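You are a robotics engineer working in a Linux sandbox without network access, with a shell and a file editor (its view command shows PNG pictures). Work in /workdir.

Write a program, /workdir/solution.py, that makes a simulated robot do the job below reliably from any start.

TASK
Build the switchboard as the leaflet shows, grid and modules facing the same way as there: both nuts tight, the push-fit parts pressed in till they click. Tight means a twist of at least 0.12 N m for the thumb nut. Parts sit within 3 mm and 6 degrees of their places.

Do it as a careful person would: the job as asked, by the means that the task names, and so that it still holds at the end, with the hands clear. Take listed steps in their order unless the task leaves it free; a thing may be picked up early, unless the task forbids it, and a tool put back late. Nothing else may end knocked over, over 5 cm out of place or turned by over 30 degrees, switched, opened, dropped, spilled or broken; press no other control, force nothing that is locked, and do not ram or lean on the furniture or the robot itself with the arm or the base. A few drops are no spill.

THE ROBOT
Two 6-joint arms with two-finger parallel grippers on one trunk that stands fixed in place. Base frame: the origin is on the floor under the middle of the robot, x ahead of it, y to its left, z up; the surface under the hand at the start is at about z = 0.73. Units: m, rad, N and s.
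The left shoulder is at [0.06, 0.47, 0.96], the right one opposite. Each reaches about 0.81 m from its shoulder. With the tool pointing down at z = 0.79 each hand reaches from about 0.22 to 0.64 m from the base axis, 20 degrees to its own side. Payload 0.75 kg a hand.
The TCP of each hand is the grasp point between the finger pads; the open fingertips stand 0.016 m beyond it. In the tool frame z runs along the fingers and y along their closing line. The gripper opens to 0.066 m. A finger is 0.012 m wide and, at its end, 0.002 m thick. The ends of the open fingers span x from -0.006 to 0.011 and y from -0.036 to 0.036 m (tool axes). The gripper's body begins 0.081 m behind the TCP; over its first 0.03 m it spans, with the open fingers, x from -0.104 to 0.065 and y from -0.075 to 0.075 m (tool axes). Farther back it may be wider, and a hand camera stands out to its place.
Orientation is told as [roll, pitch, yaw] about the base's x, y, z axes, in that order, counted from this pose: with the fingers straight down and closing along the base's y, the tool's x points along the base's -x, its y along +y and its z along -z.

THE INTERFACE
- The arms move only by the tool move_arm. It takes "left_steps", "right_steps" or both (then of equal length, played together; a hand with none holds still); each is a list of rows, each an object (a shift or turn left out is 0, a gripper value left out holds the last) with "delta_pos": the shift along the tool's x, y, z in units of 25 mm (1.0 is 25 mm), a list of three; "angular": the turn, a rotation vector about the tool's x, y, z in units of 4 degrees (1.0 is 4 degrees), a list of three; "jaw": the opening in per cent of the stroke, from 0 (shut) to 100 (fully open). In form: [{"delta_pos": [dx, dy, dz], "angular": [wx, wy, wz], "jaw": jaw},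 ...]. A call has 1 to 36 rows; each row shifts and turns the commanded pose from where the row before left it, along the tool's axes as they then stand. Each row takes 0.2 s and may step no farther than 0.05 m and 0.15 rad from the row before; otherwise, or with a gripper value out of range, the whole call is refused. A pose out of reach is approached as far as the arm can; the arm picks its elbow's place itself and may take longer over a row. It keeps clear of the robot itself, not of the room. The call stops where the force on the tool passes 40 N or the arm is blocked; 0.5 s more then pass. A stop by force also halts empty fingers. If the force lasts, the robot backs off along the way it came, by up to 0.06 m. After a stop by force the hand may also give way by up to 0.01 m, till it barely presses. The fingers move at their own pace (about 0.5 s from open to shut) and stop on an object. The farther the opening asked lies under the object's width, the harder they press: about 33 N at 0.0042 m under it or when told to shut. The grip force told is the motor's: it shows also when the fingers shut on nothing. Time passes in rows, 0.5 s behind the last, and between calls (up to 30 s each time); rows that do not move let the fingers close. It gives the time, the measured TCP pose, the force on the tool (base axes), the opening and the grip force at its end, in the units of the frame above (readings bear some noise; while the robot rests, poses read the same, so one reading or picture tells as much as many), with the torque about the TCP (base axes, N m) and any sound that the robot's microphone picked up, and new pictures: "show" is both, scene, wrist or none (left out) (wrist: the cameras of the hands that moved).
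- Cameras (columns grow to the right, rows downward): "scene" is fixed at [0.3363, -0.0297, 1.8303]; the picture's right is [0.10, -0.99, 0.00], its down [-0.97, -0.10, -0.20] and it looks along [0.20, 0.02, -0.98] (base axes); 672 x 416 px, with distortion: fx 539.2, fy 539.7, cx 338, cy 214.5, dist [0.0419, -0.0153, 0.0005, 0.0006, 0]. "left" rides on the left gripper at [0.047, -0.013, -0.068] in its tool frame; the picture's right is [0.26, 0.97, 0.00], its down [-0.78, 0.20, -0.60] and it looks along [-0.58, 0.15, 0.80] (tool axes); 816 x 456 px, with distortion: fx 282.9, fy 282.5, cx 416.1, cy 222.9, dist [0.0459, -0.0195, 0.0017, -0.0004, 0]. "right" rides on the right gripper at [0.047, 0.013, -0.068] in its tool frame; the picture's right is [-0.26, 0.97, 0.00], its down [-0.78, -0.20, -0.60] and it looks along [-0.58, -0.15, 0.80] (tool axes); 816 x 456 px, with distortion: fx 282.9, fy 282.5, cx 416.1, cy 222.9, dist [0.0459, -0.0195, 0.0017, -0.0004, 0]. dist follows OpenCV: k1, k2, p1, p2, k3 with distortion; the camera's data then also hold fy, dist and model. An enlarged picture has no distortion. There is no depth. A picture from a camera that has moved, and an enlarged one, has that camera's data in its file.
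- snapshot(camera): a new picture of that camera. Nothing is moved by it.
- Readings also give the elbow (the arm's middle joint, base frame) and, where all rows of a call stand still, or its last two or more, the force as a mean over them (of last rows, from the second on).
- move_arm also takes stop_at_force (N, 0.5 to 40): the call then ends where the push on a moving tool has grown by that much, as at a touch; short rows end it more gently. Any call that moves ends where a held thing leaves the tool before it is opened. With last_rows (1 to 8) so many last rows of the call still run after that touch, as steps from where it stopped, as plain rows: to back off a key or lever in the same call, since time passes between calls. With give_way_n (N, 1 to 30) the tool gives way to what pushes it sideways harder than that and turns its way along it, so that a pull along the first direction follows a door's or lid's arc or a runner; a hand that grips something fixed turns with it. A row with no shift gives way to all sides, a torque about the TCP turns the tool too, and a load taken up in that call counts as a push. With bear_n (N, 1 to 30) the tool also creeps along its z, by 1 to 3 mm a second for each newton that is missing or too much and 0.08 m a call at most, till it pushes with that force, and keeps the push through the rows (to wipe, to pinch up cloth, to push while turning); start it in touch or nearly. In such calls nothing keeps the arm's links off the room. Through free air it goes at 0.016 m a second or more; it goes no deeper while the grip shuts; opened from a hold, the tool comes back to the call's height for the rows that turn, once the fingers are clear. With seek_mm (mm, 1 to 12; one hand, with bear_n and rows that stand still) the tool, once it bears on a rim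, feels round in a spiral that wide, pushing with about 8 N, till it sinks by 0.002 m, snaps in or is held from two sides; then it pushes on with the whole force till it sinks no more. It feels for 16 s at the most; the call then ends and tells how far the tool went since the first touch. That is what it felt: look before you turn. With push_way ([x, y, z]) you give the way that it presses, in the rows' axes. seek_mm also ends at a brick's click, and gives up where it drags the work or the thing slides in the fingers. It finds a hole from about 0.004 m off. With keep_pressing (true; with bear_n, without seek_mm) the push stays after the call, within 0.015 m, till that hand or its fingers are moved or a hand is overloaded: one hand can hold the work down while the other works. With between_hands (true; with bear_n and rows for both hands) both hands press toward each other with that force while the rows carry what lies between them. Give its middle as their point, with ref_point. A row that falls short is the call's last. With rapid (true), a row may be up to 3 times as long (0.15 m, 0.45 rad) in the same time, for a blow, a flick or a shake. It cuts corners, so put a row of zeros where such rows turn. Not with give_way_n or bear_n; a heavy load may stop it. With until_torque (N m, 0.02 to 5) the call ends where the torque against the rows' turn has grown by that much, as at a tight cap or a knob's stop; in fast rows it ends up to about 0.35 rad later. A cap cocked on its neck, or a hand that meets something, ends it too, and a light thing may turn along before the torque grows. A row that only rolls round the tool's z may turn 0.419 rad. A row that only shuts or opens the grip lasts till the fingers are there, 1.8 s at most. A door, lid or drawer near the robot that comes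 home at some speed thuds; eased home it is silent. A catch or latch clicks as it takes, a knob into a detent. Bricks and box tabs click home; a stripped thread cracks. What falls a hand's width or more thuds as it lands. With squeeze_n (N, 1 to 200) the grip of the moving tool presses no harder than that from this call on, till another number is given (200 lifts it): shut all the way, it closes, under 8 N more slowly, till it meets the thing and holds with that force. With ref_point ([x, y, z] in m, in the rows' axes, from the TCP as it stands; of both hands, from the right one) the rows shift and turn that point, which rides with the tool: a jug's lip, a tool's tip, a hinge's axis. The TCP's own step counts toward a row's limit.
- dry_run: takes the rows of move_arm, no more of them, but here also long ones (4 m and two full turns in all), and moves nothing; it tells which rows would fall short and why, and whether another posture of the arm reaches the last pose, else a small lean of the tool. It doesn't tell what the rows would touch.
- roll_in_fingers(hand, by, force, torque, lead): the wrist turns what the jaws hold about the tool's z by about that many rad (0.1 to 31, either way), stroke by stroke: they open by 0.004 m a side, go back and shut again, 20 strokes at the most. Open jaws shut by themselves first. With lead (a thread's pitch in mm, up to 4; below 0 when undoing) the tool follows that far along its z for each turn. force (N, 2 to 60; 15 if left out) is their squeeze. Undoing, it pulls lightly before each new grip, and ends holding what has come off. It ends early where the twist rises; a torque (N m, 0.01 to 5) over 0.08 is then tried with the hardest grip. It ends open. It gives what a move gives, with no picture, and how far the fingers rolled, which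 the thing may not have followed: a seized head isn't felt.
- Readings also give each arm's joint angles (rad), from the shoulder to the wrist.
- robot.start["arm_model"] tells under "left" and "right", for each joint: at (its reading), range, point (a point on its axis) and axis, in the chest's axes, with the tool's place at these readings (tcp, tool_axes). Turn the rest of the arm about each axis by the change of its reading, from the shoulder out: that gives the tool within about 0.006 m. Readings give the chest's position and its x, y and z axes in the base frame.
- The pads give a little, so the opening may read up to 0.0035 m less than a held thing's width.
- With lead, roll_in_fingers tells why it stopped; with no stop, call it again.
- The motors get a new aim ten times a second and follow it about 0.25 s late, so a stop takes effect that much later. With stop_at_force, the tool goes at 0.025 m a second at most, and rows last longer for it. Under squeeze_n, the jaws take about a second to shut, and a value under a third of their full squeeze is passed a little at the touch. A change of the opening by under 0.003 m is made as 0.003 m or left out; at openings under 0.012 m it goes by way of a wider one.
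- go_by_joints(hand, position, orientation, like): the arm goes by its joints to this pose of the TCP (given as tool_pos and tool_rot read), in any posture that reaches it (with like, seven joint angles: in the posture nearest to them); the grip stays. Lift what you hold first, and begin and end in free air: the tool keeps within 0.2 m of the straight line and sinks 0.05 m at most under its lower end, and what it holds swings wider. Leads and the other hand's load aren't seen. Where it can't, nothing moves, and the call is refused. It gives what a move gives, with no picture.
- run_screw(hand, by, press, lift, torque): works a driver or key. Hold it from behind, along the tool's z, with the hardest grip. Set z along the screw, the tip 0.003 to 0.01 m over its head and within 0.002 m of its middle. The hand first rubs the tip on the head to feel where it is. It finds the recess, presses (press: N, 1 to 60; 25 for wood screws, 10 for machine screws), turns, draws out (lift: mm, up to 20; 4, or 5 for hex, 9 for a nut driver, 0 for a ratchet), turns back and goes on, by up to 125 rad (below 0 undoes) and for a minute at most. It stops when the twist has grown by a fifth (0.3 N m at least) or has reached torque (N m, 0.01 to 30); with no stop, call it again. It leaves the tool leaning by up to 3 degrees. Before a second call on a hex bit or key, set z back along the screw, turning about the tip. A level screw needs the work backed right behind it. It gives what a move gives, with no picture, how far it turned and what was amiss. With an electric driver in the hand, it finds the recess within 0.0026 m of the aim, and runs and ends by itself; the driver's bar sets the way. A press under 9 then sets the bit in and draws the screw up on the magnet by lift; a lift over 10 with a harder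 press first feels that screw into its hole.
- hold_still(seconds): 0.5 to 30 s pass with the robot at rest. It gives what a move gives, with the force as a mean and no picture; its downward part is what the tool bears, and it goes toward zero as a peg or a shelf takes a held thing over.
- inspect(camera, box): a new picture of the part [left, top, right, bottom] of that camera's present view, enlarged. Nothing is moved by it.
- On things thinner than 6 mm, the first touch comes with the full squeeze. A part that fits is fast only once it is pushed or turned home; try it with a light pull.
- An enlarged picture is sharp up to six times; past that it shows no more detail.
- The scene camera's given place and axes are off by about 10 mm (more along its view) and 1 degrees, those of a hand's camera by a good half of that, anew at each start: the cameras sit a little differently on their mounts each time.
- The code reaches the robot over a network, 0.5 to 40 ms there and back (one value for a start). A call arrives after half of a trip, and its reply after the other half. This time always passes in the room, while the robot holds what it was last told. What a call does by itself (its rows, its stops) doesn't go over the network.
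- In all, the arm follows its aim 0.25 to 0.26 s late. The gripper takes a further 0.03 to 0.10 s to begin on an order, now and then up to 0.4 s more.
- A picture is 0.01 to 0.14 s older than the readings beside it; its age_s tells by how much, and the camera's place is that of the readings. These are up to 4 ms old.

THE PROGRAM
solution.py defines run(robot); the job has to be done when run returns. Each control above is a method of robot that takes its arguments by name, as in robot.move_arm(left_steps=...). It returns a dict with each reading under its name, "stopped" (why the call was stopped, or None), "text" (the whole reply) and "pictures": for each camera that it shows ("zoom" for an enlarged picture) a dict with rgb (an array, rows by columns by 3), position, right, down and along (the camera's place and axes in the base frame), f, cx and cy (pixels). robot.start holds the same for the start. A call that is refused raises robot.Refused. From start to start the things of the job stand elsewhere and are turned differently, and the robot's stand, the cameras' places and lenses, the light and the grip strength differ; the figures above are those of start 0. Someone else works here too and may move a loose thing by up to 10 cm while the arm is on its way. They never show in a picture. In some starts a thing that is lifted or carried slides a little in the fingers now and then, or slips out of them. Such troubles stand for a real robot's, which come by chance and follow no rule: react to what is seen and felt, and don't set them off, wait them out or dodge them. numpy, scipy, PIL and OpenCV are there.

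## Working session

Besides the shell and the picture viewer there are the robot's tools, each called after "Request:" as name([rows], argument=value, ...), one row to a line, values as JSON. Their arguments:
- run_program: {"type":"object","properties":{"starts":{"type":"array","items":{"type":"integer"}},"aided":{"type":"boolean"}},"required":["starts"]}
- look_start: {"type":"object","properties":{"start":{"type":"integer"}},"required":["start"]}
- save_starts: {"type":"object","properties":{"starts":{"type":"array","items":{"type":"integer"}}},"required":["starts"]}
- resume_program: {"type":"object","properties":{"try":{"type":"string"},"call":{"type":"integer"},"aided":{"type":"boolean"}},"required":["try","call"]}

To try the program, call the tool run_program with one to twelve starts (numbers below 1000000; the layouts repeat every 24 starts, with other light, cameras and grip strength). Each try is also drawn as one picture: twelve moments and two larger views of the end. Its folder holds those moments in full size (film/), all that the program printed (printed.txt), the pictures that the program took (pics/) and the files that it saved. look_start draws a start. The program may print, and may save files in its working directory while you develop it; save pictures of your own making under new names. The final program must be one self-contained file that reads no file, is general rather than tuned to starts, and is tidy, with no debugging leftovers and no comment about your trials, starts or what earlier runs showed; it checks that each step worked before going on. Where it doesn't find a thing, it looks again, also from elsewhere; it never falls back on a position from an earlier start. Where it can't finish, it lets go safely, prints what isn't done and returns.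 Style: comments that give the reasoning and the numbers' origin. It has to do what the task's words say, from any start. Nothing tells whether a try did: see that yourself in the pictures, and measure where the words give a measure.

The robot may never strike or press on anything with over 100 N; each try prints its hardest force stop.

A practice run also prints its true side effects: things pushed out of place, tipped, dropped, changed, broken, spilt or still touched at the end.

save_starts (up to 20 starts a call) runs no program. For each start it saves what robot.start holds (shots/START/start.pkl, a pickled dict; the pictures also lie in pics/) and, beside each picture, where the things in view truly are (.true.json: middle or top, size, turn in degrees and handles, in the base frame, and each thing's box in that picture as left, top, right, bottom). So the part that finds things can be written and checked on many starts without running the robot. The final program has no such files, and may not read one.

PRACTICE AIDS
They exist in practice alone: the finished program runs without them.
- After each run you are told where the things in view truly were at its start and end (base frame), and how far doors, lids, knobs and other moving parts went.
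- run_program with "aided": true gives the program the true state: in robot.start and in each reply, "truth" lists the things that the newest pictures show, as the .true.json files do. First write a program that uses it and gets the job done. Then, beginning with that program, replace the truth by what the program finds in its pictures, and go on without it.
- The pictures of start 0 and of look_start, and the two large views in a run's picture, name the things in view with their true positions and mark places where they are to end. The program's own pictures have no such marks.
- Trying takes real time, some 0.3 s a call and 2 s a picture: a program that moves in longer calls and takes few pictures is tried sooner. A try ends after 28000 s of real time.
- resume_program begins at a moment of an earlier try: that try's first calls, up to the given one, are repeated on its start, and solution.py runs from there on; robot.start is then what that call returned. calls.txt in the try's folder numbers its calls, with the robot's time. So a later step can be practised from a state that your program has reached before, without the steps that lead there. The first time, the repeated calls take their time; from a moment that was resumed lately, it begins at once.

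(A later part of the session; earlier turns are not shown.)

```bash
cd /workdir && cat src/20_vision.py src/25_search.py
```

```text
# --------------------------------------------------------------------------------------
# Seeing: a body is a (shape, pose) pair; its edges are looked for where it should be.
# --------------------------------------------------------------------------------------

class Picture:
    def __init__(self, data):
        self.rgb = data["rgb"].astype(np.float32)
        self.size = np.array(self.rgb.shape[1::-1])
        self.f = np.array([data["f"], data.get("fy", data["f"])])
        self.centre = np.array([data["cx"], data["cy"]])
        self.dist = np.array(data.get("dist", np.zeros(5)), float)
        axes = np.array([data["right"], data["down"], data["along"]]).T
        self.T = pose(data["position"], Rotation.from_matrix(axes).as_matrix())
        self.blurs = {}

    @property
    def eye(self):
        return self.T[:3, 3]

    def project(self, points):
        local = (points - self.eye) @ self.T[:3, :3]
        # The lens polynomial folds back far outside the picture, so it is cut off there.
        x, y = np.moveaxis(local[..., :2] / np.maximum(local[..., 2:], 1e-4), -1, 0)
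        k1, k2, p1, p2 = self.dist[:4]
        r2 = np.minimum(x * x + y * y, 3.2)
        grow = 1 + k1 * r2 + k2 * r2 * r2
        cx, cy = np.clip(x, -2, 2), np.clip(y, -2, 2)
        return np.stack([x * grow + 2 * p1 * cx * cy + p2 * (r2 + 2 * cx * cx),
                         y * grow + p1 * (r2 + 2 * cy * cy) + 2 * p2 * cx * cy], -1) * self.f + self.centre

    def rays(self, pixels):
        bent = ((np.asarray(pixels, float) - self.centre) / self.f).reshape(-1, 1, 2)
        straight = cv2.undistortPoints(bent, np.eye(3), self.dist).reshape(-1, 2)
        return unit(np.c_[straight, np.ones(len(straight))]) @ self.T[:3, :3].T

    def inside(self, pixels, margin=2):
        return ((pixels > margin) & (pixels < self.size - 1 - margin)).all(-1)

    def scale(self, point):
        """Metres to a pixel at this point."""
        return max((point - self.eye) @ self.T[:3, 2], 0.02) / self.f[0]

    def blurred(self, sigma):
        sigma = 2 ** (round(2 * np.log2(sigma)) / 2)
        if sigma not in self.blurs:
            self.blurs[sigma] = cv2.GaussianBlur(self.rgb, (0, 0), sigma)
        return self.blurs[sigma]

    def sample(self, pixels, sigma=0.7):
        """The colours at a table (rows, columns, 2) of pixel places."""
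        return cv2.remap(self.blurred(sigma), pixels.astype(np.float32), None, cv2.INTER_LINEAR,
                         borderMode=cv2.BORDER_REPLICATE)


def cast(eye, rays, bodies):
    """Distance, paint, brightness and index of the body (-1: the table) along each ray."""
    depth = np.where(rays[:, 2] < -0.01, (TABLE - eye[2]) / np.minimum(rays[:, 2], -0.01), 10.0)
    # The table is put 3 mm low so that it cannot swallow a flat part whose pose is a bit off.
    depth += 3 * MM
    colour = np.tile(np.array(TABLE_GREY, float), (len(rays), 1))
    light, which = np.ones(len(rays)), np.full(len(rays), -1)
    for i, (shape, T) in enumerate(bodies):
        to = apply(T, shape.middle) - eye
        near = np.flatnonzero(to @ to - np.maximum(rays @ to, 0) ** 2 < shape.radius ** 2)
        if len(near):
            t, own, normal = shape.cast(apply(inv(T), eye), rays[near] @ T[:3, :3])
            hit = t < depth[near]
            # The light comes from above: upright faces have about 0.65 of a top's brightness.
            light[near[hit]] = 0.65 + 0.35 * (normal[hit] @ T[2, :3])
            depth[near[hit]], colour[near[hit]], which[near[hit]] = t[hit], own[hit], i
    return depth, colour, light, which


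def looks_of(paint, light):
    """The colours that these paints can have in this light, the usual ones first."""
    paints = [paint] + [np.where((paint == plain).all(-1, keepdims=True), other, paint) for plain, other in LOOKS]
    return np.array(paints) * light[..., None]


def contrast(a, b):
    return (b - a) / ((a + b) / 2 + 15)


class Edges:
    """The edge points of a body that should show in a picture, with the step in colour at each."""

    def __init__(self, picture, shape, T, others=()):
        self.picture, self.about = picture, apply(T, shape.middle)
        eye = picture.eye
        points, ways = shape.edges(apply(inv(T), eye))
        points, ways = apply(T, points), ways @ T[:3, :3].T
        across = np.cross(unit(points - eye), ways)
        seen = picture.inside(picture.project(points), 4) & (norm(across) > 0.3)
        points, ways, across = points[seen], ways[seen], unit(across[seen])
        far = norm(points - eye)
        step = np.maximum(0.5 * MM, 1.2 * far / picture.f[0])
        targets = np.vstack([points + k * across * step[:, None] for k in (-1, 1, 0)])
        depth, paint, light, which = (a.reshape(3, len(points), *a.shape[1:])
                                      for a in cast(eye, unit(targets - eye), [(shape, T), *others]))
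        own = which[:2] == 0
        shown = (depth[2] > far - 1.5 * MM) & own.any(0) & (own | (depth[:2] > far - 4 * MM)).all(0)
        jumps = np.array([contrast(*look[:2]) for look in looks_of(paint, light)])
        keep = shown & (norm(jumps[0]) > 0.28)
        self.points, self.ways, size = points[keep], ways[keep], np.maximum(norm(jumps[:, keep]), 0.28)
        # Times the whole step in colour that is expected, these give 1.
        self.hues = jumps[:, keep] / (size * np.minimum(size, 1.0))[..., None]
        # Where a thing meets the table or a finger, shadows blur the edge, so those edges count little.
        foot = (which[:2] < 0).any(0) & (points[:, 2] < TABLE + 1.5 * MM) | (~own & (paint[:2] == BLACK).all(-1)).any(0)
        # Two faces of one paint differ by the light alone: in a shadow hardly, or the other way round.
        self.crease = norm(contrast(*paint[:2]))[keep] < 0.28
        self.weight = np.where(foot[keep], 0.25, np.where(self.crease, 0.6, 1.0))

    def __len__(self):
        return len(self.points)

    def placed(self, twist):
        """Points, pixels and the edges' normals in the picture, with the body moved by a twist."""
        D = twist_pose(twist, self.about)
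        points = apply(D, self.points)
        pixels, ahead = self.picture.project(np.stack([points, points + self.ways @ D[:3, :3].T * 1e-4]))
        along = unit(ahead - pixels)
        return points, pixels, np.c_[-along[:, 1], along[:, 0]]

    def slopes(self, points, pixels, normals):
        """Pixels along each normal for a unit of each part of a twist."""
        shift = ((self.picture.project(points + np.eye(3)[:, None] * 1e-5) - pixels) * normals).sum(2).T * 1e5
        return np.c_[shift, np.cross(points - self.about, shift)]

    def measure(self, twist, reach):
        """For each point: its slopes, how many pixels off the edge is, and how clear it is (0 to 1)."""
        points, pixels, normals = self.placed(twist)
        pace = max(0.5, reach / 10)
        offsets = np.arange(-round(reach / pace) - 2, round(reach / pace) + 3) * pace
        line = pixels[:, None] + offsets[:, None] * normals[:, None]
        side = normals[:, None, ::-1] * (1.5, -1.5)
        profile = sum(self.picture.sample(line + k * side, max(0.7, 0.7 * pace)) for k in (-1, 0, 1)) / 3
        rise = (profile[:, 4:] - profile[:, :-4]) / (profile.mean(1, keepdims=True) + 15)
        response = np.einsum("nkc,hnc->hnk", rise, self.hues).max(0)
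        response = np.where(self.crease[:, None], np.maximum(response, -0.6 * response), response)
        offsets = offsets[3:-3]
        peak = (response[:, 1:-1] >= response[:, :-2]) & (response[:, 1:-1] > response[:, 2:])
        liking = np.minimum(response[:, 1:-1], 0.6) * np.exp(-(offsets / reach) ** 2)
        best = np.where(peak, liking, -9).argmax(1)
        rows = np.arange(len(best))
        a, b, c = (response[rows, best + k] for k in range(3))
        fine = np.clip(0.5 * (a - c) / np.minimum(a - 2 * b + c, -1e-6), -0.5, 0.5)
        clear = np.clip((b - 0.05) / 0.15, 0, 1) * peak[rows, best] * self.picture.inside(pixels)
        return self.slopes(points, pixels, normals), offsets[best] + fine * pace, clear

    def facing(self):
        """How much each edge point tells about each of six directions in the picture."""
        angles = np.arange(6) * np.pi / 6
        return (self.placed(np.zeros(6))[2] @ [np.cos(angles), np.sin(angles)]) ** 4

    def score(self, clear, miss):
        """The share of edges that agree. Long edges agree even if slid along, so the worst direction counts too."""
        agree = clear * np.exp(-0.5 * (miss / 2.5) ** 2)
        due = np.where(self.crease, np.maximum(clear, 0.3 * self.weight), self.weight)
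        overall = agree.sum() / due.sum()
        return np.sqrt(overall * ((agree @ self.facing + 5 * overall) / (due @ self.facing + 5)).min())


class Fit:
    """A twist for each set of edges that lays it onto its picture, and the share of it that agrees."""

    def __init__(self, sets, spread, coarse=False):
        """`spread` is the joint covariance of the twists before looking."""
        reaches, twists = [], np.zeros((len(sets), 6))
        for i, edges in enumerate(sets):
            J = edges.slopes(*edges.placed(np.zeros(6)))
            own = spread[6 * i:6 * i + 6, 6 * i:6 * i + 6]
            reach = 2.5 * np.sqrt(((J @ own) * J).sum(1).mean())
            radius = 1.6 * reach * edges.picture.scale(edges.about)
            # From far off, single edge points would take the wrong edges: slide the whole outline first.
            if coarse and reach > 8 and radius > 12 * MM:
                step = 3 * MM / norm(edges.points - edges.about).max()
                n = min(8, round(2.5 * np.sqrt(own[5, 5]) / step))
                _, D = slide(edges, min(radius, 0.11), np.arange(-n, n + 1) * step)[0]
                twists[i], reach = twist_of(D, edges.about), max(8, min(reach / 6, 20))
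            reaches.append(np.clip(reach, 3.0, 40.0))
        last = 0
        while last < 2:
            last += max(reaches) <= 3.0
            found = []
            for edges, twist, reach in zip(sets, twists, reaches):
                J, off, clear = edges.measure(twist, reach)
                # Edges are found to 0.4 pixels, and the shapes are true to 0.12 mm.
                noise = np.maximum(np.hypot(0.4, 0.12 * MM * norm(J[:, :3])), reach / 8)
                found.append((J / noise[:, None], (off + J @ twist) / noise, clear * edges.weight))
            for width in 6, 4, 3, 2, 2:
                infos, pulls, self.scores = [], [], []
                for edges, twist, (J, off, clear) in zip(sets, twists, found):
                    miss = off - J @ twist
                    # Neighbouring points err together: about six count as one measurement.
                    weight = clear / (1 + (miss / width) ** 2) ** 2 / 6
                    info, pull = J.T @ (J * weight[:, None]), J.T @ (weight * off)
                    # Shading shifts all edges of a body alike, by about a fifth of a pixel.
                    floor = np.r_[[0.2 * edges.picture.scale(edges.about)] * 3, [0.05 * DEG] * 3] ** 2
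                    soften = np.linalg.inv(np.eye(6) + info * floor)
                    infos.append(soften @ info)
                    pulls.append(soften @ pull)
                    self.scores.append(edges.score(clear, miss))
                info = block_diag(*infos)
                solved = np.linalg.solve(np.eye(len(info)) + info @ spread, np.c_[np.concatenate(pulls), info])
                self.pull, self.gain = solved[:, 0], solved[:, 1:]
                twists = (spread @ self.pull).reshape(-1, 6)
            reaches = [max(0.6 * reach, 3.0) for reach in reaches]
        self.motions = [twist_pose(twist, edges.about) for twist, edges in zip(twists, sets)]


def slide(edges, radius, turns=(0.0,), keep=1):
    """Coarse search: the best motions along the table (within `radius`, by these turns) with their scores."""
    picture, about = edges.picture, edges.about
    if len(edges) < 6:
        return []
    pace = max(1.0, max(1.2 * MM, radius / 14) / picture.scale(about))
    pick = np.arange(0, len(edges), 1 + len(edges) // 160)
    middle = picture.project(about)
    span = int(np.ceil(radius / picture.scale(about) / pace))
    placed = [edges.placed(np.r_[0, 0, 0, 0, 0, a])[1:] for a in turns]
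    extent = min(max(np.abs(p[pick] - middle).max() for p, _ in placed), 2 * picture.size.max())
    half = int(extent / pace) + span + 3
    mesh = middle + pace * np.stack(np.meshgrid(*[np.arange(-half, half + 1)] * 2), -1)
    patch = np.log(picture.sample(mesh, 0.7 * pace) + 15)
    slope = np.concatenate(np.gradient(patch, axis=(1, 0)), 2) * picture.inside(mesh)[..., None]
    slope = slope.reshape(-1, 6)
    shifts = np.array([s for s in itertools.product(range(-span, span + 1), repeat=2) if np.hypot(*s) <= span + 0.5])
    hues = np.unique(edges.hues[:, pick], axis=0)
    weight = edges.weight[pick] / edges.weight[pick].sum()
    stride = np.array([1, 2 * half + 1])
    scores = []
    for pixels, normals in placed:
        cells = np.clip(np.round((pixels[pick] - middle) / pace).astype(int) + half, span, 2 * half - span)
        wanted = (normals[pick, :, None] * hues[:, :, None]).reshape(len(hues), -1, 6).astype(np.float32)
        response = np.einsum("nkc,hnc->hnk", slope[(cells @ stride)[:, None] + shifts @ stride], wanted).max(0)
        scores.append(weight @ np.clip(response / 0.22, -0.5, 1))
    scores, found = np.array(scores), []
    for _ in range(keep):
        i, j = np.unravel_index(scores.argmax(), scores.shape)
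        ray = picture.rays(middle + pace * shifts[j])[0]
        there = picture.eye + ray * (about[2] - picture.eye[2]) / min(ray[2], -0.05)
        found.append((float(scores[i, j]), twist_pose(np.r_[there - about, 0, 0, turns[i]], about)))
        scores[np.ix_(np.abs(wrap(np.array(turns) - turns[i])) < 25 * DEG, norm(shifts - shifts[j]) < 2.5)] = -1
    return found


def settle(picture, shape, T, spreads, others=()):
    """Fits one body from a rough pose, once for each spread: its score and its pose."""
    score = 0.0
    for spread in spreads:
        edges = Edges(picture, shape, T, others)
        if len(edges) < 10:
            return 0.0, T
        fit = Fit([edges], np.diag(spread ** 2))
        score, T = fit.scores[0], fit.motions[0] @ T
    return score, T


# --------------------------------------------------------------------------------------
# Searching: colour suggests places, the outline confirms one, the markings tell which
# part it is and which way it faces.
# --------------------------------------------------------------------------------------

Guess = collections.namedtuple("Guess", "merit score share T")
CELL = 4 * MM
# The table between the robot's stand, the leaflet and the two walls.
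FIELD = np.stack(np.meshgrid(np.arange(0.18, 0.82, CELL), np.arange(-0.6, 0.6, CELL), indexing="ij"), -1)
# Parts that have the same outline, and the turns (degrees) that leave it as it is.
LOOKALIKES = [(WIDE, (0, 90, 180, 270)), (("switch", "pilot", "fuse"), (0, 180)), (BARS, (0,)),
              (("case",), (0, 180)), (("grid",), (0, 180))]


def tone(colour):
    """Colours on a scale where light only adds a constant; gloss and shade count less than hue."""
    level = np.log(np.asarray(colour, float) + 15)
    return level - 0.6 * level.mean(-1, keepdims=True)


def likely_places(picture, shape, bodies, count, side=UP):
    """Points over the table where a patch has the size and colour of the shape's side and is none of the bodies."""
    top = lattice(0.6 * shape.low * (1, 1, 0), 0.6 * shape.high * (1, 1, 0), shape.radius / 20)
    depth, paint = shape.cast(UP, unit(top - UP))[0], shape.cast(side, unit(top - side))[1]
    hit = np.isfinite(depth)
    wanted = np.median(tone(paint[hit]), axis=0) - tone(TABLE_GREY)
    points = np.dstack([FIELD, np.full(FIELD.shape[:2], TABLE + 1 - np.median(depth[hit]))])
    pixels = picture.project(points)
    rays = unit(points - picture.eye).reshape(-1, 3)
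    free = picture.inside(pixels) & (cast(picture.eye, rays, bodies)[3] < 0).reshape(FIELD.shape[:2])
    free = cv2.erode(free.astype(np.uint8), np.ones((3, 3))) > 0
    if free.sum() < 500:
        return []
    tones = tone(picture.sample(pixels))
    # The table is the smooth surface that most of the cells follow.
    x, y = np.moveaxis(FIELD - (0.5, 0), -1, 0)
    terms = np.dstack([x ** i * y ** j for i in range(3) for j in range(3)])
    A, b = terms[free][::5], tones[free][::5]
    off = b - np.percentile(b, 60, axis=0)
    for width in 0.2, 0.15, 0.1, 0.07:
        weight = 1 / (1 + (norm(off)[:, None] / width) ** 2)
        table = np.linalg.lstsq(A * weight, b * weight, rcond=None)[0]
        off = b - A @ table
    tones -= terms @ table
    share = tones @ wanted / (wanted @ wanted)
    liking = np.clip(np.minimum(share, 1) - norm(tones - share[..., None] * wanted) / norm(wanted), 0, 1) * free
    size = shape.radius / 2.5 / CELL
    liking = cv2.GaussianBlur(liking, (0, 0), size) - cv2.GaussianBlur(liking, (0, 0), 3 * size)
    peaks = (liking >= cv2.dilate(liking, np.ones((7, 7)))) & (liking > 0.02)
    return points[peaks][np.argsort(-liking[peaks])[:count]]


def changes(picture, earlier):
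    """How much each pixel differs from an earlier picture, from 0 (by grain alone) to 1."""
    change = tone(picture.blurred(1)) - tone(earlier.blurred(1))
    return np.clip((norm(change - np.median(change, axis=(0, 1))) - 0.04) / 0.1, 0, 1)


def changed_places(picture, change, shape, bodies, near, count):
    """Points on table and bodies round `near` where a patch of the shape's size has changed."""
    change = cv2.GaussianBlur(change, (0, 0), shape.radius / 2.5 / picture.scale(near))
    rows, columns = np.nonzero((change >= cv2.dilate(change, np.ones((9, 9)))) & (change > 0.1))
    if not len(rows):
        return []
    rays = picture.rays(np.c_[columns, rows])
    points = picture.eye + rays * cast(picture.eye, rays, bodies)[0][:, None]
    return points[np.argsort(-change[rows, columns] / (1 + (norm(points - near) / 0.15) ** 2))[:count]]


def outline_near(picture, kind, place, others):
    """The best fit of a part that stands on the table near this place: its score and its pose."""
    shape, found = SHAPES[kind], []
    radius = min(10 * MM + 0.7 * shape.radius, 55 * MM)
    # Which edges show depends on the turn, so they are worked out anew every 30 degrees.
    for yaw in [0] if kind in ROUND else range(-165, 0, 30):
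        T = pose((*place[:2], TABLE), rz(yaw * DEG))
        turns = [0.0] if kind in ROUND else np.arange(-12.5, 15, 5) * DEG
        found += [(score, D @ T) for score, D in slide(Edges(picture, shape, T, others), radius, turns, 2)]
    found = sorted(found, key=lambda f: -f[0])[:3]
    spreads = [on_table(1.5 + 0.03 * shape.radius / MM, 2), on_table(1, 1)]
    return max([settle(picture, shape, T, spreads, others) for score, T in found if score > 0.15] + [(0.0, None)],
               key=lambda f: f[0])


def likeness(picture, bodies, others):
    """For each of some rival bodies: the share that it explains of the colours in and round them all."""
    shape, T = bodies[0]
    outline = picture.project(np.vstack([apply(T, shape.hull) for shape, T in bodies]))
    pace = min(shape.radius / 30, 2 * MM) / picture.scale(T[:3, 3])
    low, high = np.maximum(outline.min(0) - 6 * pace, 0), np.minimum(outline.max(0) + 6 * pace, picture.size - 1)
    if (high - low).min() < 12 * pace:
        return np.zeros(len(bodies))
    pixels = np.stack(np.meshgrid(*[np.arange(a, b, pace) for a, b in zip(low, high)]), -1)
    rays = picture.rays(pixels)
    casts = [cast(picture.eye, rays, [body, *others]) for body in bodies]
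    which = np.array([hit[3] for hit in casts]).reshape(-1, *pixels.shape[:2])
    near = (cv2.dilate((which == 0).any(0).astype(np.uint8), np.ones((9, 9))) > 0) & (which <= 0).any(0)
    if (which[0] == 0).sum() < max(100, 0.5 * (cast(picture.eye, rays, bodies[:1])[3] == 0).sum()):
        return np.zeros(len(bodies))
    blur = max(1.0, 0.9 / pace)
    seen, shares = tone(picture.sample(pixels, max(0.5, 0.9 * pace)))[near], []
    for _, paint, light, _ in casts:
        looks = [tone(cv2.GaussianBlur(look.reshape(*near.shape, 3), (0, 0), blur))[near] for look in looks_of(paint, light)]
        shares.append(max(1 - (seen - look).var(0).sum() / (seen.var(0).sum() + look.var(0).sum()) for look in looks))
    return np.array(shares)


def convincing(score, share):
    """True parts score 0.65 and more and have a likeness of 0.55 and more; false ones up to 0.6 and 0.4."""
    return score > 0.52 and share > 0.35 and score + share > 1.15


def identify(picture, kind, T, others, alone=False):
    """The kind (or this one alone) and facing that suit an outline best: edge score, likeness, kind and pose."""
    kinds, turns = next((group for group in LOOKALIKES if kind in group[0]), ((kind,), (0,)))
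    options = [(other, T @ pose(R=rz(angle * DEG))) for other in ([kind] if alone else kinds) for angle in turns
               if not (angle and other in TWO_WAY)]
    bodies = [(SHAPES[other], turned) for other, turned in options]
    scores = np.array([settle(picture, *body, [spread_of(4, 1)], others)[0] for body in bodies])
    shares = likeness(picture, bodies, others)
    best = (scores + shares).argmax()
    return scores[best], shares[best], *options[best]


class Relief:
    """The heights of the table and the bodies round a place, for finding where a fallen shape comes to rest."""

    def __init__(self, shape, place, bodies):
        self.shape, self.bodies, self.middle, self.pace = shape, bodies, place[:2], (1.5 * shape.radius + 0.05) / 100
        eye, cells = np.r_[self.middle, TABLE + 50], lattice((-100, -100), (100, 100), 1) * self.pace
        rays = unit(np.c_[cells, np.full(len(cells), -50)])
        self.heights = np.maximum(TABLE, eye[2] + rays[:, 2] * cast(eye, rays, bodies)[0]).reshape(201, 201)

    def lodged(self, T, eye, play=2 * MM):
        """The pose slid along the line of sight until the shape rests; its sides may cut into bodies by `play`."""
        own = np.vstack([self.shape.hull, self.shape.points])
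        points, middle = apply(T, own - play * np.sign(own - self.shape.middle)), apply(T, self.shape.middle)
        points[:, 2], ray = apply(T, own)[:, 2], unit(middle - eye)
        ahead = min(cast(eye, ray[None], self.bodies)[0][0] - norm(middle - eye), (TABLE - points[:, 2].min()) / ray[2])
        shifts = np.outer(ahead - np.arange(80) * MM, ray)
        points = points + shifts[:, None]
        cells = np.clip(np.round((points[..., :2] - self.middle) / self.pace).astype(int) + 100, 0, 200)
        clear = (points[..., 2] > self.heights[cells[..., 0], cells[..., 1]] - 0.5 * MM).all(1)
        return pose(shifts[clear.argmax()]) @ T


def judged(picture, shape, fits, others):
    """Guesses for rival fits; their merit counts the colours twice, for edges favour the pose that shows fewest."""
    shares = likeness(picture, [(shape, T) for _, T in fits], others) if fits else []
    return [Guess(score + 2 * share, score, share, T) for (score, T), share in zip(fits, shares)]


def tumbled_near(picture, kind, place, bodies, hiding):
    """Guesses for a part that lies anyhow and on anything near this place."""
    shape, others, fits = SHAPES[kind], bodies + hiding, []
    lodged = functools.partial(Relief(shape, place, bodies).lodged, eye=picture.eye)

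    def propped(T):
        return room(apply(T, shape.points), bodies) < 1.5 * MM

    def starts(ups, count):
        """The most promising poses with one of these directions up."""
        found = []
        for up in ups:
            # A nut is the same both ways up; the wide plates can only come to lie a little aslant.
            if kind in ROUND and (up[1] or up[0] < 0) or up[2] < (0.1 if kind in LARGE else 0 if kind == "nut" else -1):
                continue
            rest = shape.lying(np.multiply(up, (1, 1, 6 if kind in LARGE else 1)))
            for yaw in [0] if kind in ROUND and not up[0] else range(0, 360, 30):
                R = rz(yaw * DEG) @ rest[:3, :3]
                T = lodged(pose(place - R @ shape.middle, R))
                slid = slide(Edges(picture, shape, T, others), 8 * MM + 0.5 * shape.radius, np.array([-10, 0, 10]) * DEG)
                found += [(score, lodged(D @ T)) for score, D in slid if score > 0.15]
        return [T for _, T in sorted(found, key=lambda f: -f[0])[:count]]

    def try_aslant(T):
        for degrees in 12, 5:
            T = lodged(settle(picture, shape, T, [spread_of(degrees / 4, degrees)], others)[1])
        if propped(T):
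            # With three more ways to move, a wrong pose fits better too, so it has to win by a margin.
            score, T = settle(picture, shape, T, [spread_of(1, 2)], others)
            fits.append((score - 0.12, T))

    # Upside down, the regulator leans on its shaft by 22 degrees, a switch on its rocker by 6.
    overturned = {"regulator": 0.4 * AXES[:4], "switch": 0.1 * AXES[2:3]}.get(kind, 0 * AXES[:1]) - UP
    for T in itertools.chain(*[starts([up], 4) for up in [*AXES[:5], *overturned]]):
        score, level = settle(picture, shape, T, [on_table(3, 5), on_table(1, 1)], others)
        if stands(level) and score > 0.3:
            score, _, _, level = identify(picture, kind, level, others, alone=True)
        fits.append((score, level))
        if propped(T):
            try_aslant(T)
    if any(own.distance(apply(inv(T), [place])) < 1.5 * shape.radius for own, T in bodies):
        for T in starts([up for up in itertools.product((-1, 0, 1), repeat=3) if np.abs(up).sum() > 1], 12):
            try_aslant(T)
    # A part that is cut off by the picture's edge would fit in many ways.
    fits = [fit for fit in fits if picture.inside(picture.project(apply(fit[1], shape.points))).mean() > 0.85]
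    return judged(picture, shape, sorted(fits, key=lambda fit: -fit[0])[:12], others)
```

```bash
cd /workdir && cat src/30_chart.py src/40_arm.py src/50_grasp.py
```

```text
# --------------------------------------------------------------------------------------
# The chart: one Kalman filter over the parts' poses and the errors of arms and cameras.
# Every picture improves all of them, so the motors' readings come to give the true pose.
# --------------------------------------------------------------------------------------

AGREES = 0.47  # a body in its true pose scores 0.6 to 0.9, one that is 9 mm off 0.1 to 0.4


class Frame:
    """An uncertain pose that rides on a parent (None: the table); errors are in its own axes."""

    def __init__(self, chart, parent, T, spread, shape=None):
        self.chart, self.shape = chart, shape
        self.slot = slice(len(chart.P), len(chart.P) + 6)
        chart.frames.append(self)
        chart.P = np.pad(chart.P, (0, 6))
        self.put(parent, T, spread)

    def put(self, parent, T, spread):
        """Forgets what was known of the frame and sets it at T."""
        self.parent = parent
        self.local = T if parent is None else inv(parent.T) @ T
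        self.chart.P[self.slot] = self.chart.P[:, self.slot] = 0
        self.doubt(spread)

    def doubt(self, spread, axes=np.eye(3)):
        """Adds to the frame's uncertainty, along the table's axes or those given."""
        R = np.kron(np.eye(2), self.T[:3, :3].T @ axes)
        self.chart.P[self.slot, self.slot] += R * spread ** 2 @ R.T

    @property
    def T(self):
        return self.local if self.parent is None else self.parent.T @ self.local

    @property
    def p(self):
        return self.T[:3, 3]

    @property
    def body(self):
        return self.shape, self.T

    def own_slopes(self, about):
        T = self.T
        R = T[:3, :3]
        return np.block([[R, np.cross(R.T, about - T[:3, 3]).T], [np.zeros((3, 3)), R]])

    def slopes(self, about):
        """The frame's twist about a point for a unit of each error in the chart."""
        A = np.zeros((6, len(self.chart.P))) if self.parent is None else self.parent.slopes(about)
        A[:, self.slot] = self.own_slopes(about)
        return A

    def correct(self, change):
        self.local = self.local @ pose(change[:3], turn(change[3:]))


class Chart:
    def __init__(self):
        self.frames, self.P = [], np.zeros((0, 0))

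    def tie(self, frame, camera):
        """Notes that the frame was placed by this camera's picture, and so shares the camera's errors."""
        A = frame.slopes(frame.p) - camera.slopes(frame.p)
        H = np.vstack([np.cross(unit(frame.p - camera.p), A[:3].T).T / MM, A[5] / (2 * DEG)])
        PH = self.P @ H.T
        self.P -= PH @ np.linalg.solve(H @ PH + np.eye(4), PH.T)

    def learn(self, picture, camera, frames, hiding=()):
        """Corrects the chart by those frames that agree with the picture; gives each one's score."""
        picture.T = camera.T
        bodies = {frame: frame.body for frame in frames}
        sets = {frame: Edges(picture, *bodies[frame], [bodies[f] for f in frames if f is not frame] + list(hiding))
                for frame in frames}
        sets = {frame: edges for frame, edges in sets.items() if edges.weight.sum() >= 16}
        scores = {}
        while sets:
            A = np.vstack([frame.slopes(edges.about) - camera.slopes(edges.about) for frame, edges in sets.items()])
            PA = self.P @ A.T
            fit = Fit(list(sets.values()), A @ PA, coarse=True)
            scores.update(zip(sets, fit.scores))
            if min(fit.scores) > AGREES:
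                change = PA @ fit.pull
                for frame in self.frames:
                    frame.correct(change[frame.slot])
                self.P -= PA @ fit.gain @ PA.T
                self.P = (self.P + self.P.T) / 2
                picture.T = camera.T
                break
            sets = {frame: edges for frame, edges in sets.items() if scores[frame] > AGREES}
        return scores


# --------------------------------------------------------------------------------------
# The arms. Lengths and joint ranges are those of robot.start["arm_model"].
# --------------------------------------------------------------------------------------

UPPER_ARM, ELBOW_BEND, FOREARM, HAND = np.hypot(0.05955, 0.3), np.arctan2(0.05955, 0.3), 0.3, 0.1997
# Kept off the joints' stops, and off the straight elbow and wrist where a joint loses its say.
LOWEST, HIGHEST = np.array([[-1.6, -0.8, 0.5, -1.5, 0.25, -2.95], [1.6, 1.18, 2.7, 1.5, 2.1, 2.95]])
STIFFNESS = np.array([400, 230, 650, 45, 180, 10])  # N m/rad, from readings while pressing on the table
STROKE = 0.066
DOWN = np.diag([-1.0, 1, -1])
TIP = np.array([3.8, 0, 16]) * MM  # midway between the fingertips, in the tool's frame


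class Setback(Exception):
    """A step did not come out as it should; it is worth looking again and retrying."""


class Joints(Frame):
    """The tool as seen from the shoulder; its six errors are the zero points of the joints."""

    def __init__(self, chart, stand, sign):
        self.sign, self.zeros, self.angles, self.rest = sign, np.zeros(6), np.zeros(6), np.eye(4)
        super().__init__(chart, stand, np.eye(4), np.array([0.012, 0.012, 0.015, 0.04, 0.05, 0.03]))

    def forward(self, q):
        """The tool's pose, and each joint's axis with a point on it."""
        upper = rz(self.sign * q[0]) @ ry(q[1])
        fore = upper @ ry(q[2]) @ rz(self.sign * q[3])
        R = fore @ ry(q[4]) @ rz(self.sign * q[5])
        elbow = UPPER_ARM * (upper @ ry(ELBOW_BEND))[:, 2]
        wrist = elbow + FOREARM * fore[:, 2]
        axes = [self.sign * UP, upper[:, 1], upper[:, 1], self.sign * fore[:, 2], fore[:, 1], self.sign * R[:, 2]]
        return pose(wrist + HAND * R[:, 2], R), np.array(axes), np.array([0 * UP, 0 * UP, elbow, wrist, wrist, wrist])

    def backward(self, T):
        """The angles for a pose or an array of poses, elbow up; beyond reach the elbow comes out straight."""
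        x, y, z = np.moveaxis(T[..., :3, 3] - HAND * T[..., :3, 2], -1, 0)
        swing = np.arctan2(y, x)
        bend = np.arccos(np.clip((x * x + y * y + z * z - UPPER_ARM ** 2 - FOREARM ** 2) / (2 * UPPER_ARM * FOREARM), -1, 1))
        rise = np.arctan2(np.hypot(x, y), z) - np.arctan2(FOREARM * np.sin(bend), UPPER_ARM + FOREARM * np.cos(bend))
        # The tool's three axes as seen along the forearm's own three.
        ahead, left, up = np.moveaxis(T[..., :3, :3], (-2, -1), (0, 1))
        out, side = np.cos(swing) * ahead + np.sin(swing) * left, np.cos(swing) * left - np.sin(swing) * ahead
        c, s = np.cos(rise + bend), np.sin(rise + bend)
        under, along = c * out - s * up, s * out + c * up
        return np.stack([self.sign * swing, rise - ELBOW_BEND, bend + ELBOW_BEND, self.sign * np.arctan2(side[2], under[2]),
                         np.arccos(np.clip(along[2], -1, 1)), self.sign * np.arctan2(along[1], -along[0])], -1)

    def read(self, angles, T):
        # The angles are rounded more coarsely than the pose; `rest` makes up the difference.
        self.angles, self.rest = angles, inv(self.forward(angles)[0]) @ T
        self.correct(np.zeros(6))

    def own_slopes(self, about):
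        _, axes, points = self.forward(self.angles + self.zeros)
        stand = self.parent.T
        axes = axes @ stand[:3, :3].T
        return np.c_[np.cross(axes, about - apply(stand, points)), axes].T

    def correct(self, change):
        self.zeros = self.zeros + change
        self.local = self.forward(self.angles + self.zeros)[0] @ self.rest


class Arm:
    """Moves the tool to true poses, allowing for what the chart knows and for the joints' friction."""

    def __init__(self, robot, chart, side):
        self.robot, self.side, self.sign = robot, side, 1.0 if side == "right" else -1.0
        self.shoulder = pose((0.06, -0.47 * self.sign, 0.96))
        self.stand = Frame(chart, None, self.shoulder, spread_of((7, 4, 4), 0.5))
        self.joints = Joints(chart, self.stand, self.sign)
        self.tool = Frame(chart, self.joints, np.eye(4), np.zeros(6))
        self.clicked = False  # a push fit was heard to snap, and not to pop out again
        self.take(robot.start)
        self.mount = inv(self.reading) @ Picture(robot.start["pictures"][side]).T
        self.camera = Frame(chart, self.tool, self.tool.T @ self.mount, np.zeros(6))
        self.regain()

    def take(self, reply):
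        def value(name):
            return np.array(reply[f"{self.side}_{name}"], float)
        self.reply = reply
        heard = str(reply.get("heard", ""))
        if "snap" in heard or "pop" in heard:
            self.clicked = heard.rfind("snap") > heard.rfind("pop")
        self.reading = pose(value("tool_pos"), Rotation.from_euler("xyz", value("tool_rot")).as_matrix() @ DOWN)
        self.force, self.torque, self.gap = value("force"), value("torque"), float(value("finger_gap"))
        # The third of the seven angles belongs to no joint.
        self.joints.read(np.delete(value("joint angles"), 2), inv(self.shoulder) @ self.reading)
        # The encoders count in steps of 1.5 mrad, which leaves this much open at each new pose.
        self.tool.put(self.joints, self.joints.T, spread_of(0.35, 0.08))
        self.tool.shape = finger_shape(round(self.gap, 4))

    @property
    def angles(self):
        return self.angles_for(self.tool.T)

    def angles_for(self, T):
        return self.joints.backward(inv(self.stand.T) @ T)

    def pose_for(self, angles):
        return self.stand.T @ self.joints.forward(angles)[0]

    def margin(self, T):
        """How far (rad) the joints are from their limits in this pose; below 0 it is out of reach."""
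        q = self.angles_for(T)
        return np.minimum(q - LOWEST, HIGHEST - q).min(-1)

    def order_for(self, angles):
        """The angles to command so that the joints come to rest at these true ones."""
        self.way = np.clip(self.way + (angles - self.aim) / 0.002, -1, 1)
        self.aim, self.wanted = angles, None
        # Fitted to readings (mrad): shoulder and elbow sag under the arm's weight, and friction,
        # which grows with that load, stops each joint short on the side that it comes from.
        upper, fore = np.sin(angles[1] + ELBOW_BEND), np.sin(angles[1] + angles[2])
        sag = np.array([0, 1.3 + 19.6 * upper + 11.5 * fore, 0.5 + 8.2 * fore, 0, 0, 0])
        friction = np.array([2.7, 2.6 + 14.1 * upper + 8.3 * fore, 4 + 4.6 * fore, 3.2, 4.2, 3.7])
        return angles - self.joints.zeros + (self.way * friction - sag) / 1000

    def set_joints(self, angles):
        """A short move by the joints. It repeats to 0.3 mm, where rows end up to 1 mm off."""
        order = self.order_for(angles)
        self.command = self.shoulder @ self.joints.forward(order)[0]
        turned = Rotation.from_matrix(self.command[:3, :3] @ DOWN).as_euler("xyz")
        try:
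            self.take(self.robot.go_by_joints(hand=self.side, position=self.command[:3, 3].tolist(),
                                              orientation=turned.tolist(), like=np.insert(order, 2, 0).tolist()))
        except self.robot.Refused as refusal:
            self.aim, self.command = self.angles, self.reading
            raise Setback(f"the {self.side} arm cannot go there") from refusal

    def rest(self):
        """The joints creep on for 0.3 s after a move, and pictures are up to 0.14 s old."""
        self.take(self.robot.hold_still(seconds=0.5))

    def regain(self):
        """Commands the pose that the tool has. Rows add to the command, which is unknown after a stop."""
        self.aim, self.way, self.trim = self.angles, np.zeros(6), np.zeros(6)
        self.set_joints(self.aim)

    def rows_to(self, order):
        """Rows from the commanded pose to that of new angles, within the limits of 0.05 m and 0.15 rad."""
        before, self.command = self.command, self.shoulder @ self.joints.forward(order)[0]
        step = inv(before) @ self.command
        n = int(max(norm(step[:3, 3]) / 0.048, norm(turn_of(step)) / 0.145)) + 1
        each = turn_of(step) / n
        return [{"delta_pos": (turn(-each * k) @ step[:3, 3] / n / 0.025).tolist(), "angular": (each / (4 * DEG)).tolist()}
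                for k in range(n)]

    def send(self, rows, gap=None, **options):
        """Plays rows; False if they were cut short."""
        if gap is not None:
            rows[0] = dict(rows[0], jaw=float(np.clip(100 * gap / STROKE, 0, 100)))
        for first in range(0, len(rows), 36):
            self.take(self.robot.move_arm(**{f"{self.side}_steps": rows[first:first + 36]}, **options))
            if self.reply["stopped"] or "out of reach" in self.reply["text"]:
                self.regain()
                return False
        return True

    def follow(self, poses, gap=None, **options):
        return self.send([row for T in poses for row in self.rows_to(self.order_for(self.angles_for(T)))], gap, **options)

    def grip(self, gap, **options):
        return self.send([{}], gap, **options)

    @property
    def goal(self):
        return self.pose_for(self.aim)

    def line(self, T, step=20 * MM, start=None):
        """Poses on the straight way to T, slowing down toward its end."""
        start = self.goal if start is None else start
        twist = twist_of(T @ inv(start), start[:3, 3])
        n = int(1.3 * max(norm(twist[:3]) / step, norm(twist[3:]) / 0.1)) + 1
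        return [twist_pose(twist * (1 - (1 - k / n) ** 1.5), start[:3, 3]) @ start for k in range(1, n + 1)]

    def arc(self, start, end, step):
        """Poses between two others by turning the joints evenly, at a steady height of the tips."""
        a, b = self.angles_for(start), self.angles_for(end)
        low, high = apply(start, TIP)[2], apply(end, TIP)[2]
        n = int(1.3 * max(norm(end[:3, 3] - start[:3, 3]) / step, np.abs(b - a).max() / 0.16)) + 1
        shares = [0.5 * k / n + 0.25 - 0.25 * np.cos(np.pi * k / n) for k in range(1, n + 1)]
        poses = [self.pose_for(a + share * (b - a)) for share in shares]
        return [raised(T, max(0.0, low + share * (high - low) - apply(T, TIP)[2])) for T, share in zip(poses, shares)]

    def miss(self, T):
        """How far the tool is from T, as the way that a point 30 mm from the tips has yet to go."""
        twist = twist_of(T @ inv(self.tool.T), apply(T, TIP))
        return np.hypot(norm(twist[:3]), 30 * MM * norm(twist[3:]))

    def counted(self, angles):
        """The pose that the encoders give at these true angles."""
        return self.shoulder @ self.joints.forward(angles - self.joints.zeros)[0]

    def land(self, T, run_up=True):
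        """Comes down to a pose close by, trimmed by what the joints missed in the landing just before."""
        if self.wanted is not None:
            short = twist_of(self.wanted @ inv(self.counted(self.angles)), apply(self.wanted, TIP))
            # The first miss is mostly bias, the later ones mostly scatter.
            self.trim = np.clip(self.trim + (0.35 if self.trim.any() else 0.6) * short, -spread_of(4, 1), spread_of(4, 1))
        end = self.angles_for(twist_pose(self.trim, apply(T, TIP)) @ T)
        if run_up:
            # Every joint turns at least 4 mrad, so that its friction ends on a known side.
            run = self.angles_for(T) - self.angles_for(raised(T, 4 * MM))
            self.set_joints(end - np.where(run < 0, -1, 1) * np.maximum(np.abs(run), 0.004))
        self.set_joints(end)
        self.rest()
        self.wanted = self.counted(self.angles_for(T))

    def reach(self, T, within):
        """Lands until the tool is that near to T; False if it stays 2 mm farther off."""
        for count in range(8):
            self.land(T, run_up=count > 0)
            if self.miss(T) < within + 0.4 * MM * max(0, count - 2):
                return True
        return False

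    def push(self, force, point, shifts=(0 * UP,)):
        """Commands each joint as far beyond its aim as it takes to bear straight down on a point, also while shifting."""
        aim, goal, beyond = self.aim, self.goal, -force * self.joints.own_slopes(point)[2] / STIFFNESS
        rows = [row for shift in shifts for row in self.rows_to(self.order_for(self.angles_for(pose(shift) @ goal) + beyond))]
        self.aim = aim
        return self.send(rows)

    def rub(self, radius, point):
        """Circles out to this radius under a light touch, so that a part that rests on a rim drops in."""
        self.push(4, point, [rz(k * np.pi / 4)[:, 0] * radius * min(k / 20, 1, (28 - k) / 2) for k in range(29)])

    def roll(self, angle, pace=0.4, **options):
        """Turns the last joint alone, clockwise as seen from above."""
        rows = int(abs(angle) / pace) + 1
        self.command = self.command @ pose(R=rz(angle))
        self.aim = self.aim + np.r_[np.zeros(5), self.sign * angle]
        return self.send([{"angular": [0, 0, angle / rows / (4 * DEG)]}] * rows, **options)

    def picture(self):
        picture = Picture(self.robot.snapshot(camera=self.side)["pictures"][self.side])
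        picture.T = self.camera.T
        return picture


# --------------------------------------------------------------------------------------
# Grasps. The pads always lie flat on two faces; the tool may lean about its closing line,
# which lengthens the arm's reach without tilting the part.
# --------------------------------------------------------------------------------------

Grasp = collections.namedtuple("Grasp", "T width opening cost")


# The rail, the bracket behind it and the hand camera (mm, tool frame), each with 5 mm to spare.
HAND_BODY = MM * np.vstack([lattice((-30, -80, -105), (38, 80, -68), 14), lattice((-115, -28, -140), (-55, 28, -90), 14),
                            lattice((35, -28, -92), (68, 28, -60), 14)])


def hand_points(gap):
    """Points on the hand's surface, in the tool's frame."""
    share = np.linspace(0, 1, 16)[:, None, None] ** 1.5
    tip = np.array([(x, y, 16) for x in (-1.2, 3.8, 8.8) for y in (0, 2)])
    root = np.array([(x, y, -44) for x in (-22, 3, 28) for y in (4, 22)])
    finger = (tip + share * (root - tip)).reshape(-1, 3) * MM + (0, gap / 2, 0)
    return np.vstack([finger, finger * (1, -1, 1), HAND_BODY])


def tool_at(tip, yaw, lean=0.0):
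    R = rz(yaw) @ ry(lean) @ DOWN
    return pose(np.asarray(tip, float) - R @ TIP, R)


@functools.lru_cache(maxsize=None)
def grasps_of(kind, to_fit):
    """Grasps in the part's frame. In the case there is room for the fingers only along y."""
    size = SHAPES[kind].high - SHAPES[kind].low
    # Heights are those of the fingertips (mm). The grid is taken by its rib, the cover by its middle
    # strip; by no more than that strip's thickness where it has fallen onto the modules.
    if kind in ROUND:
        heights, ways = [3.0], [(yaw, size[0]) for yaw in range(0, 360, 30)]
    else:
        heights = {"grid": [5.5], "cover": [17.5, 19.7]}.get(kind, [20.0 if kind in MODULES else 8.0])
        width = {"grid": 14 * MM, "cover": 24.4 * MM}.get(kind, size[1])
        ways = [(0, width), (180, width)]
        if not to_fit and size[0] < STROKE - 5 * MM:
            ways += [(90, size[0]), (270, size[0])]
    found = []
    for height, (yaw, width), lean in itertools.product(heights, ways, range(-36, 37, 6)):
        # Leaning lowers a corner of the 10 mm tip; the pad's middle, 4 mm up, stays over the part's.
        slant = np.sin(lean * DEG)
        tip = rz(yaw * DEG) @ (-4 * slant, 0, height + 3 * abs(slant)) * MM
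        cost = (lean / 20) ** 2 + (width > 50 * MM) + 0.15 * (height - heights[0])
        found.append(Grasp(tool_at(tip, yaw * DEG, lean * DEG), width, min(width + 10 * MM, STROKE), cost))
    return found


@functools.lru_cache(maxsize=None)
def tumbling_grasps(kind):
    """Grasps from all sides. Taken leaning one way and set down leaning the other, a part is turned over."""
    shape, found = SHAPES[kind], []
    middle = 21 * MM * UP if kind in MODULES else shape.middle
    half = shape.solids[0].corners.max(0) - middle
    closings = [rz(yaw * DEG) for yaw in range(0, 360, 30 if kind in ROUND else 90)] + [rx(np.pi / 2), rx(-np.pi / 2)]
    for closing, lean in itertools.product(closings, np.arange(0, 360, 7.5)):
        R = closing @ ry(lean * DEG) @ DOWN
        # The tips go 13 mm past the part's surface, but not beyond its middle.
        tip = middle - R[:, 2] * max(0.0, 1 / (np.abs(R[:, 2]) / half).max() - 13 * MM)
        a, b = (1 - shape.cast(tip - 3 * MM * R[:, 2] + way, -way[None])[0][0] for way in (R[:, 1], -R[:, 1]))
        if a + b < STROKE - 5 * MM:
            T = pose(tip + R[:, 1] * (a - b) / 2 - R @ TIP, R)
            found.append(Grasp(T, a + b, min(a + b + 12 * MM, STROKE), 3 + (a + b > 50 * MM)))
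    return found


def sides_up(kind, grasp):
    """The directions in the part that can point up while it stands on the table in this grasp."""
    across, along = grasp.T[:3, 1], grasp.T[:3, 2]
    axes = rz(np.arctan2(across[1], across[0]) * (kind in ROUND and abs(across[2]) < 0.5)).T
    # Beyond 53 degrees of lean the hand camera would touch the table.
    return [tuple(up.round(6) + 0.0) for up in np.vstack([axes, -axes]) if abs(up @ across) < 0.3 and -up @ along > 0.6]


def short_of(T, distance):
    """The tool's pose so far back along the steepest way on which the fingers pass a part."""
    return pose(distance * unit(UP - T[2, 1] * T[:3, 1])) @ T
```

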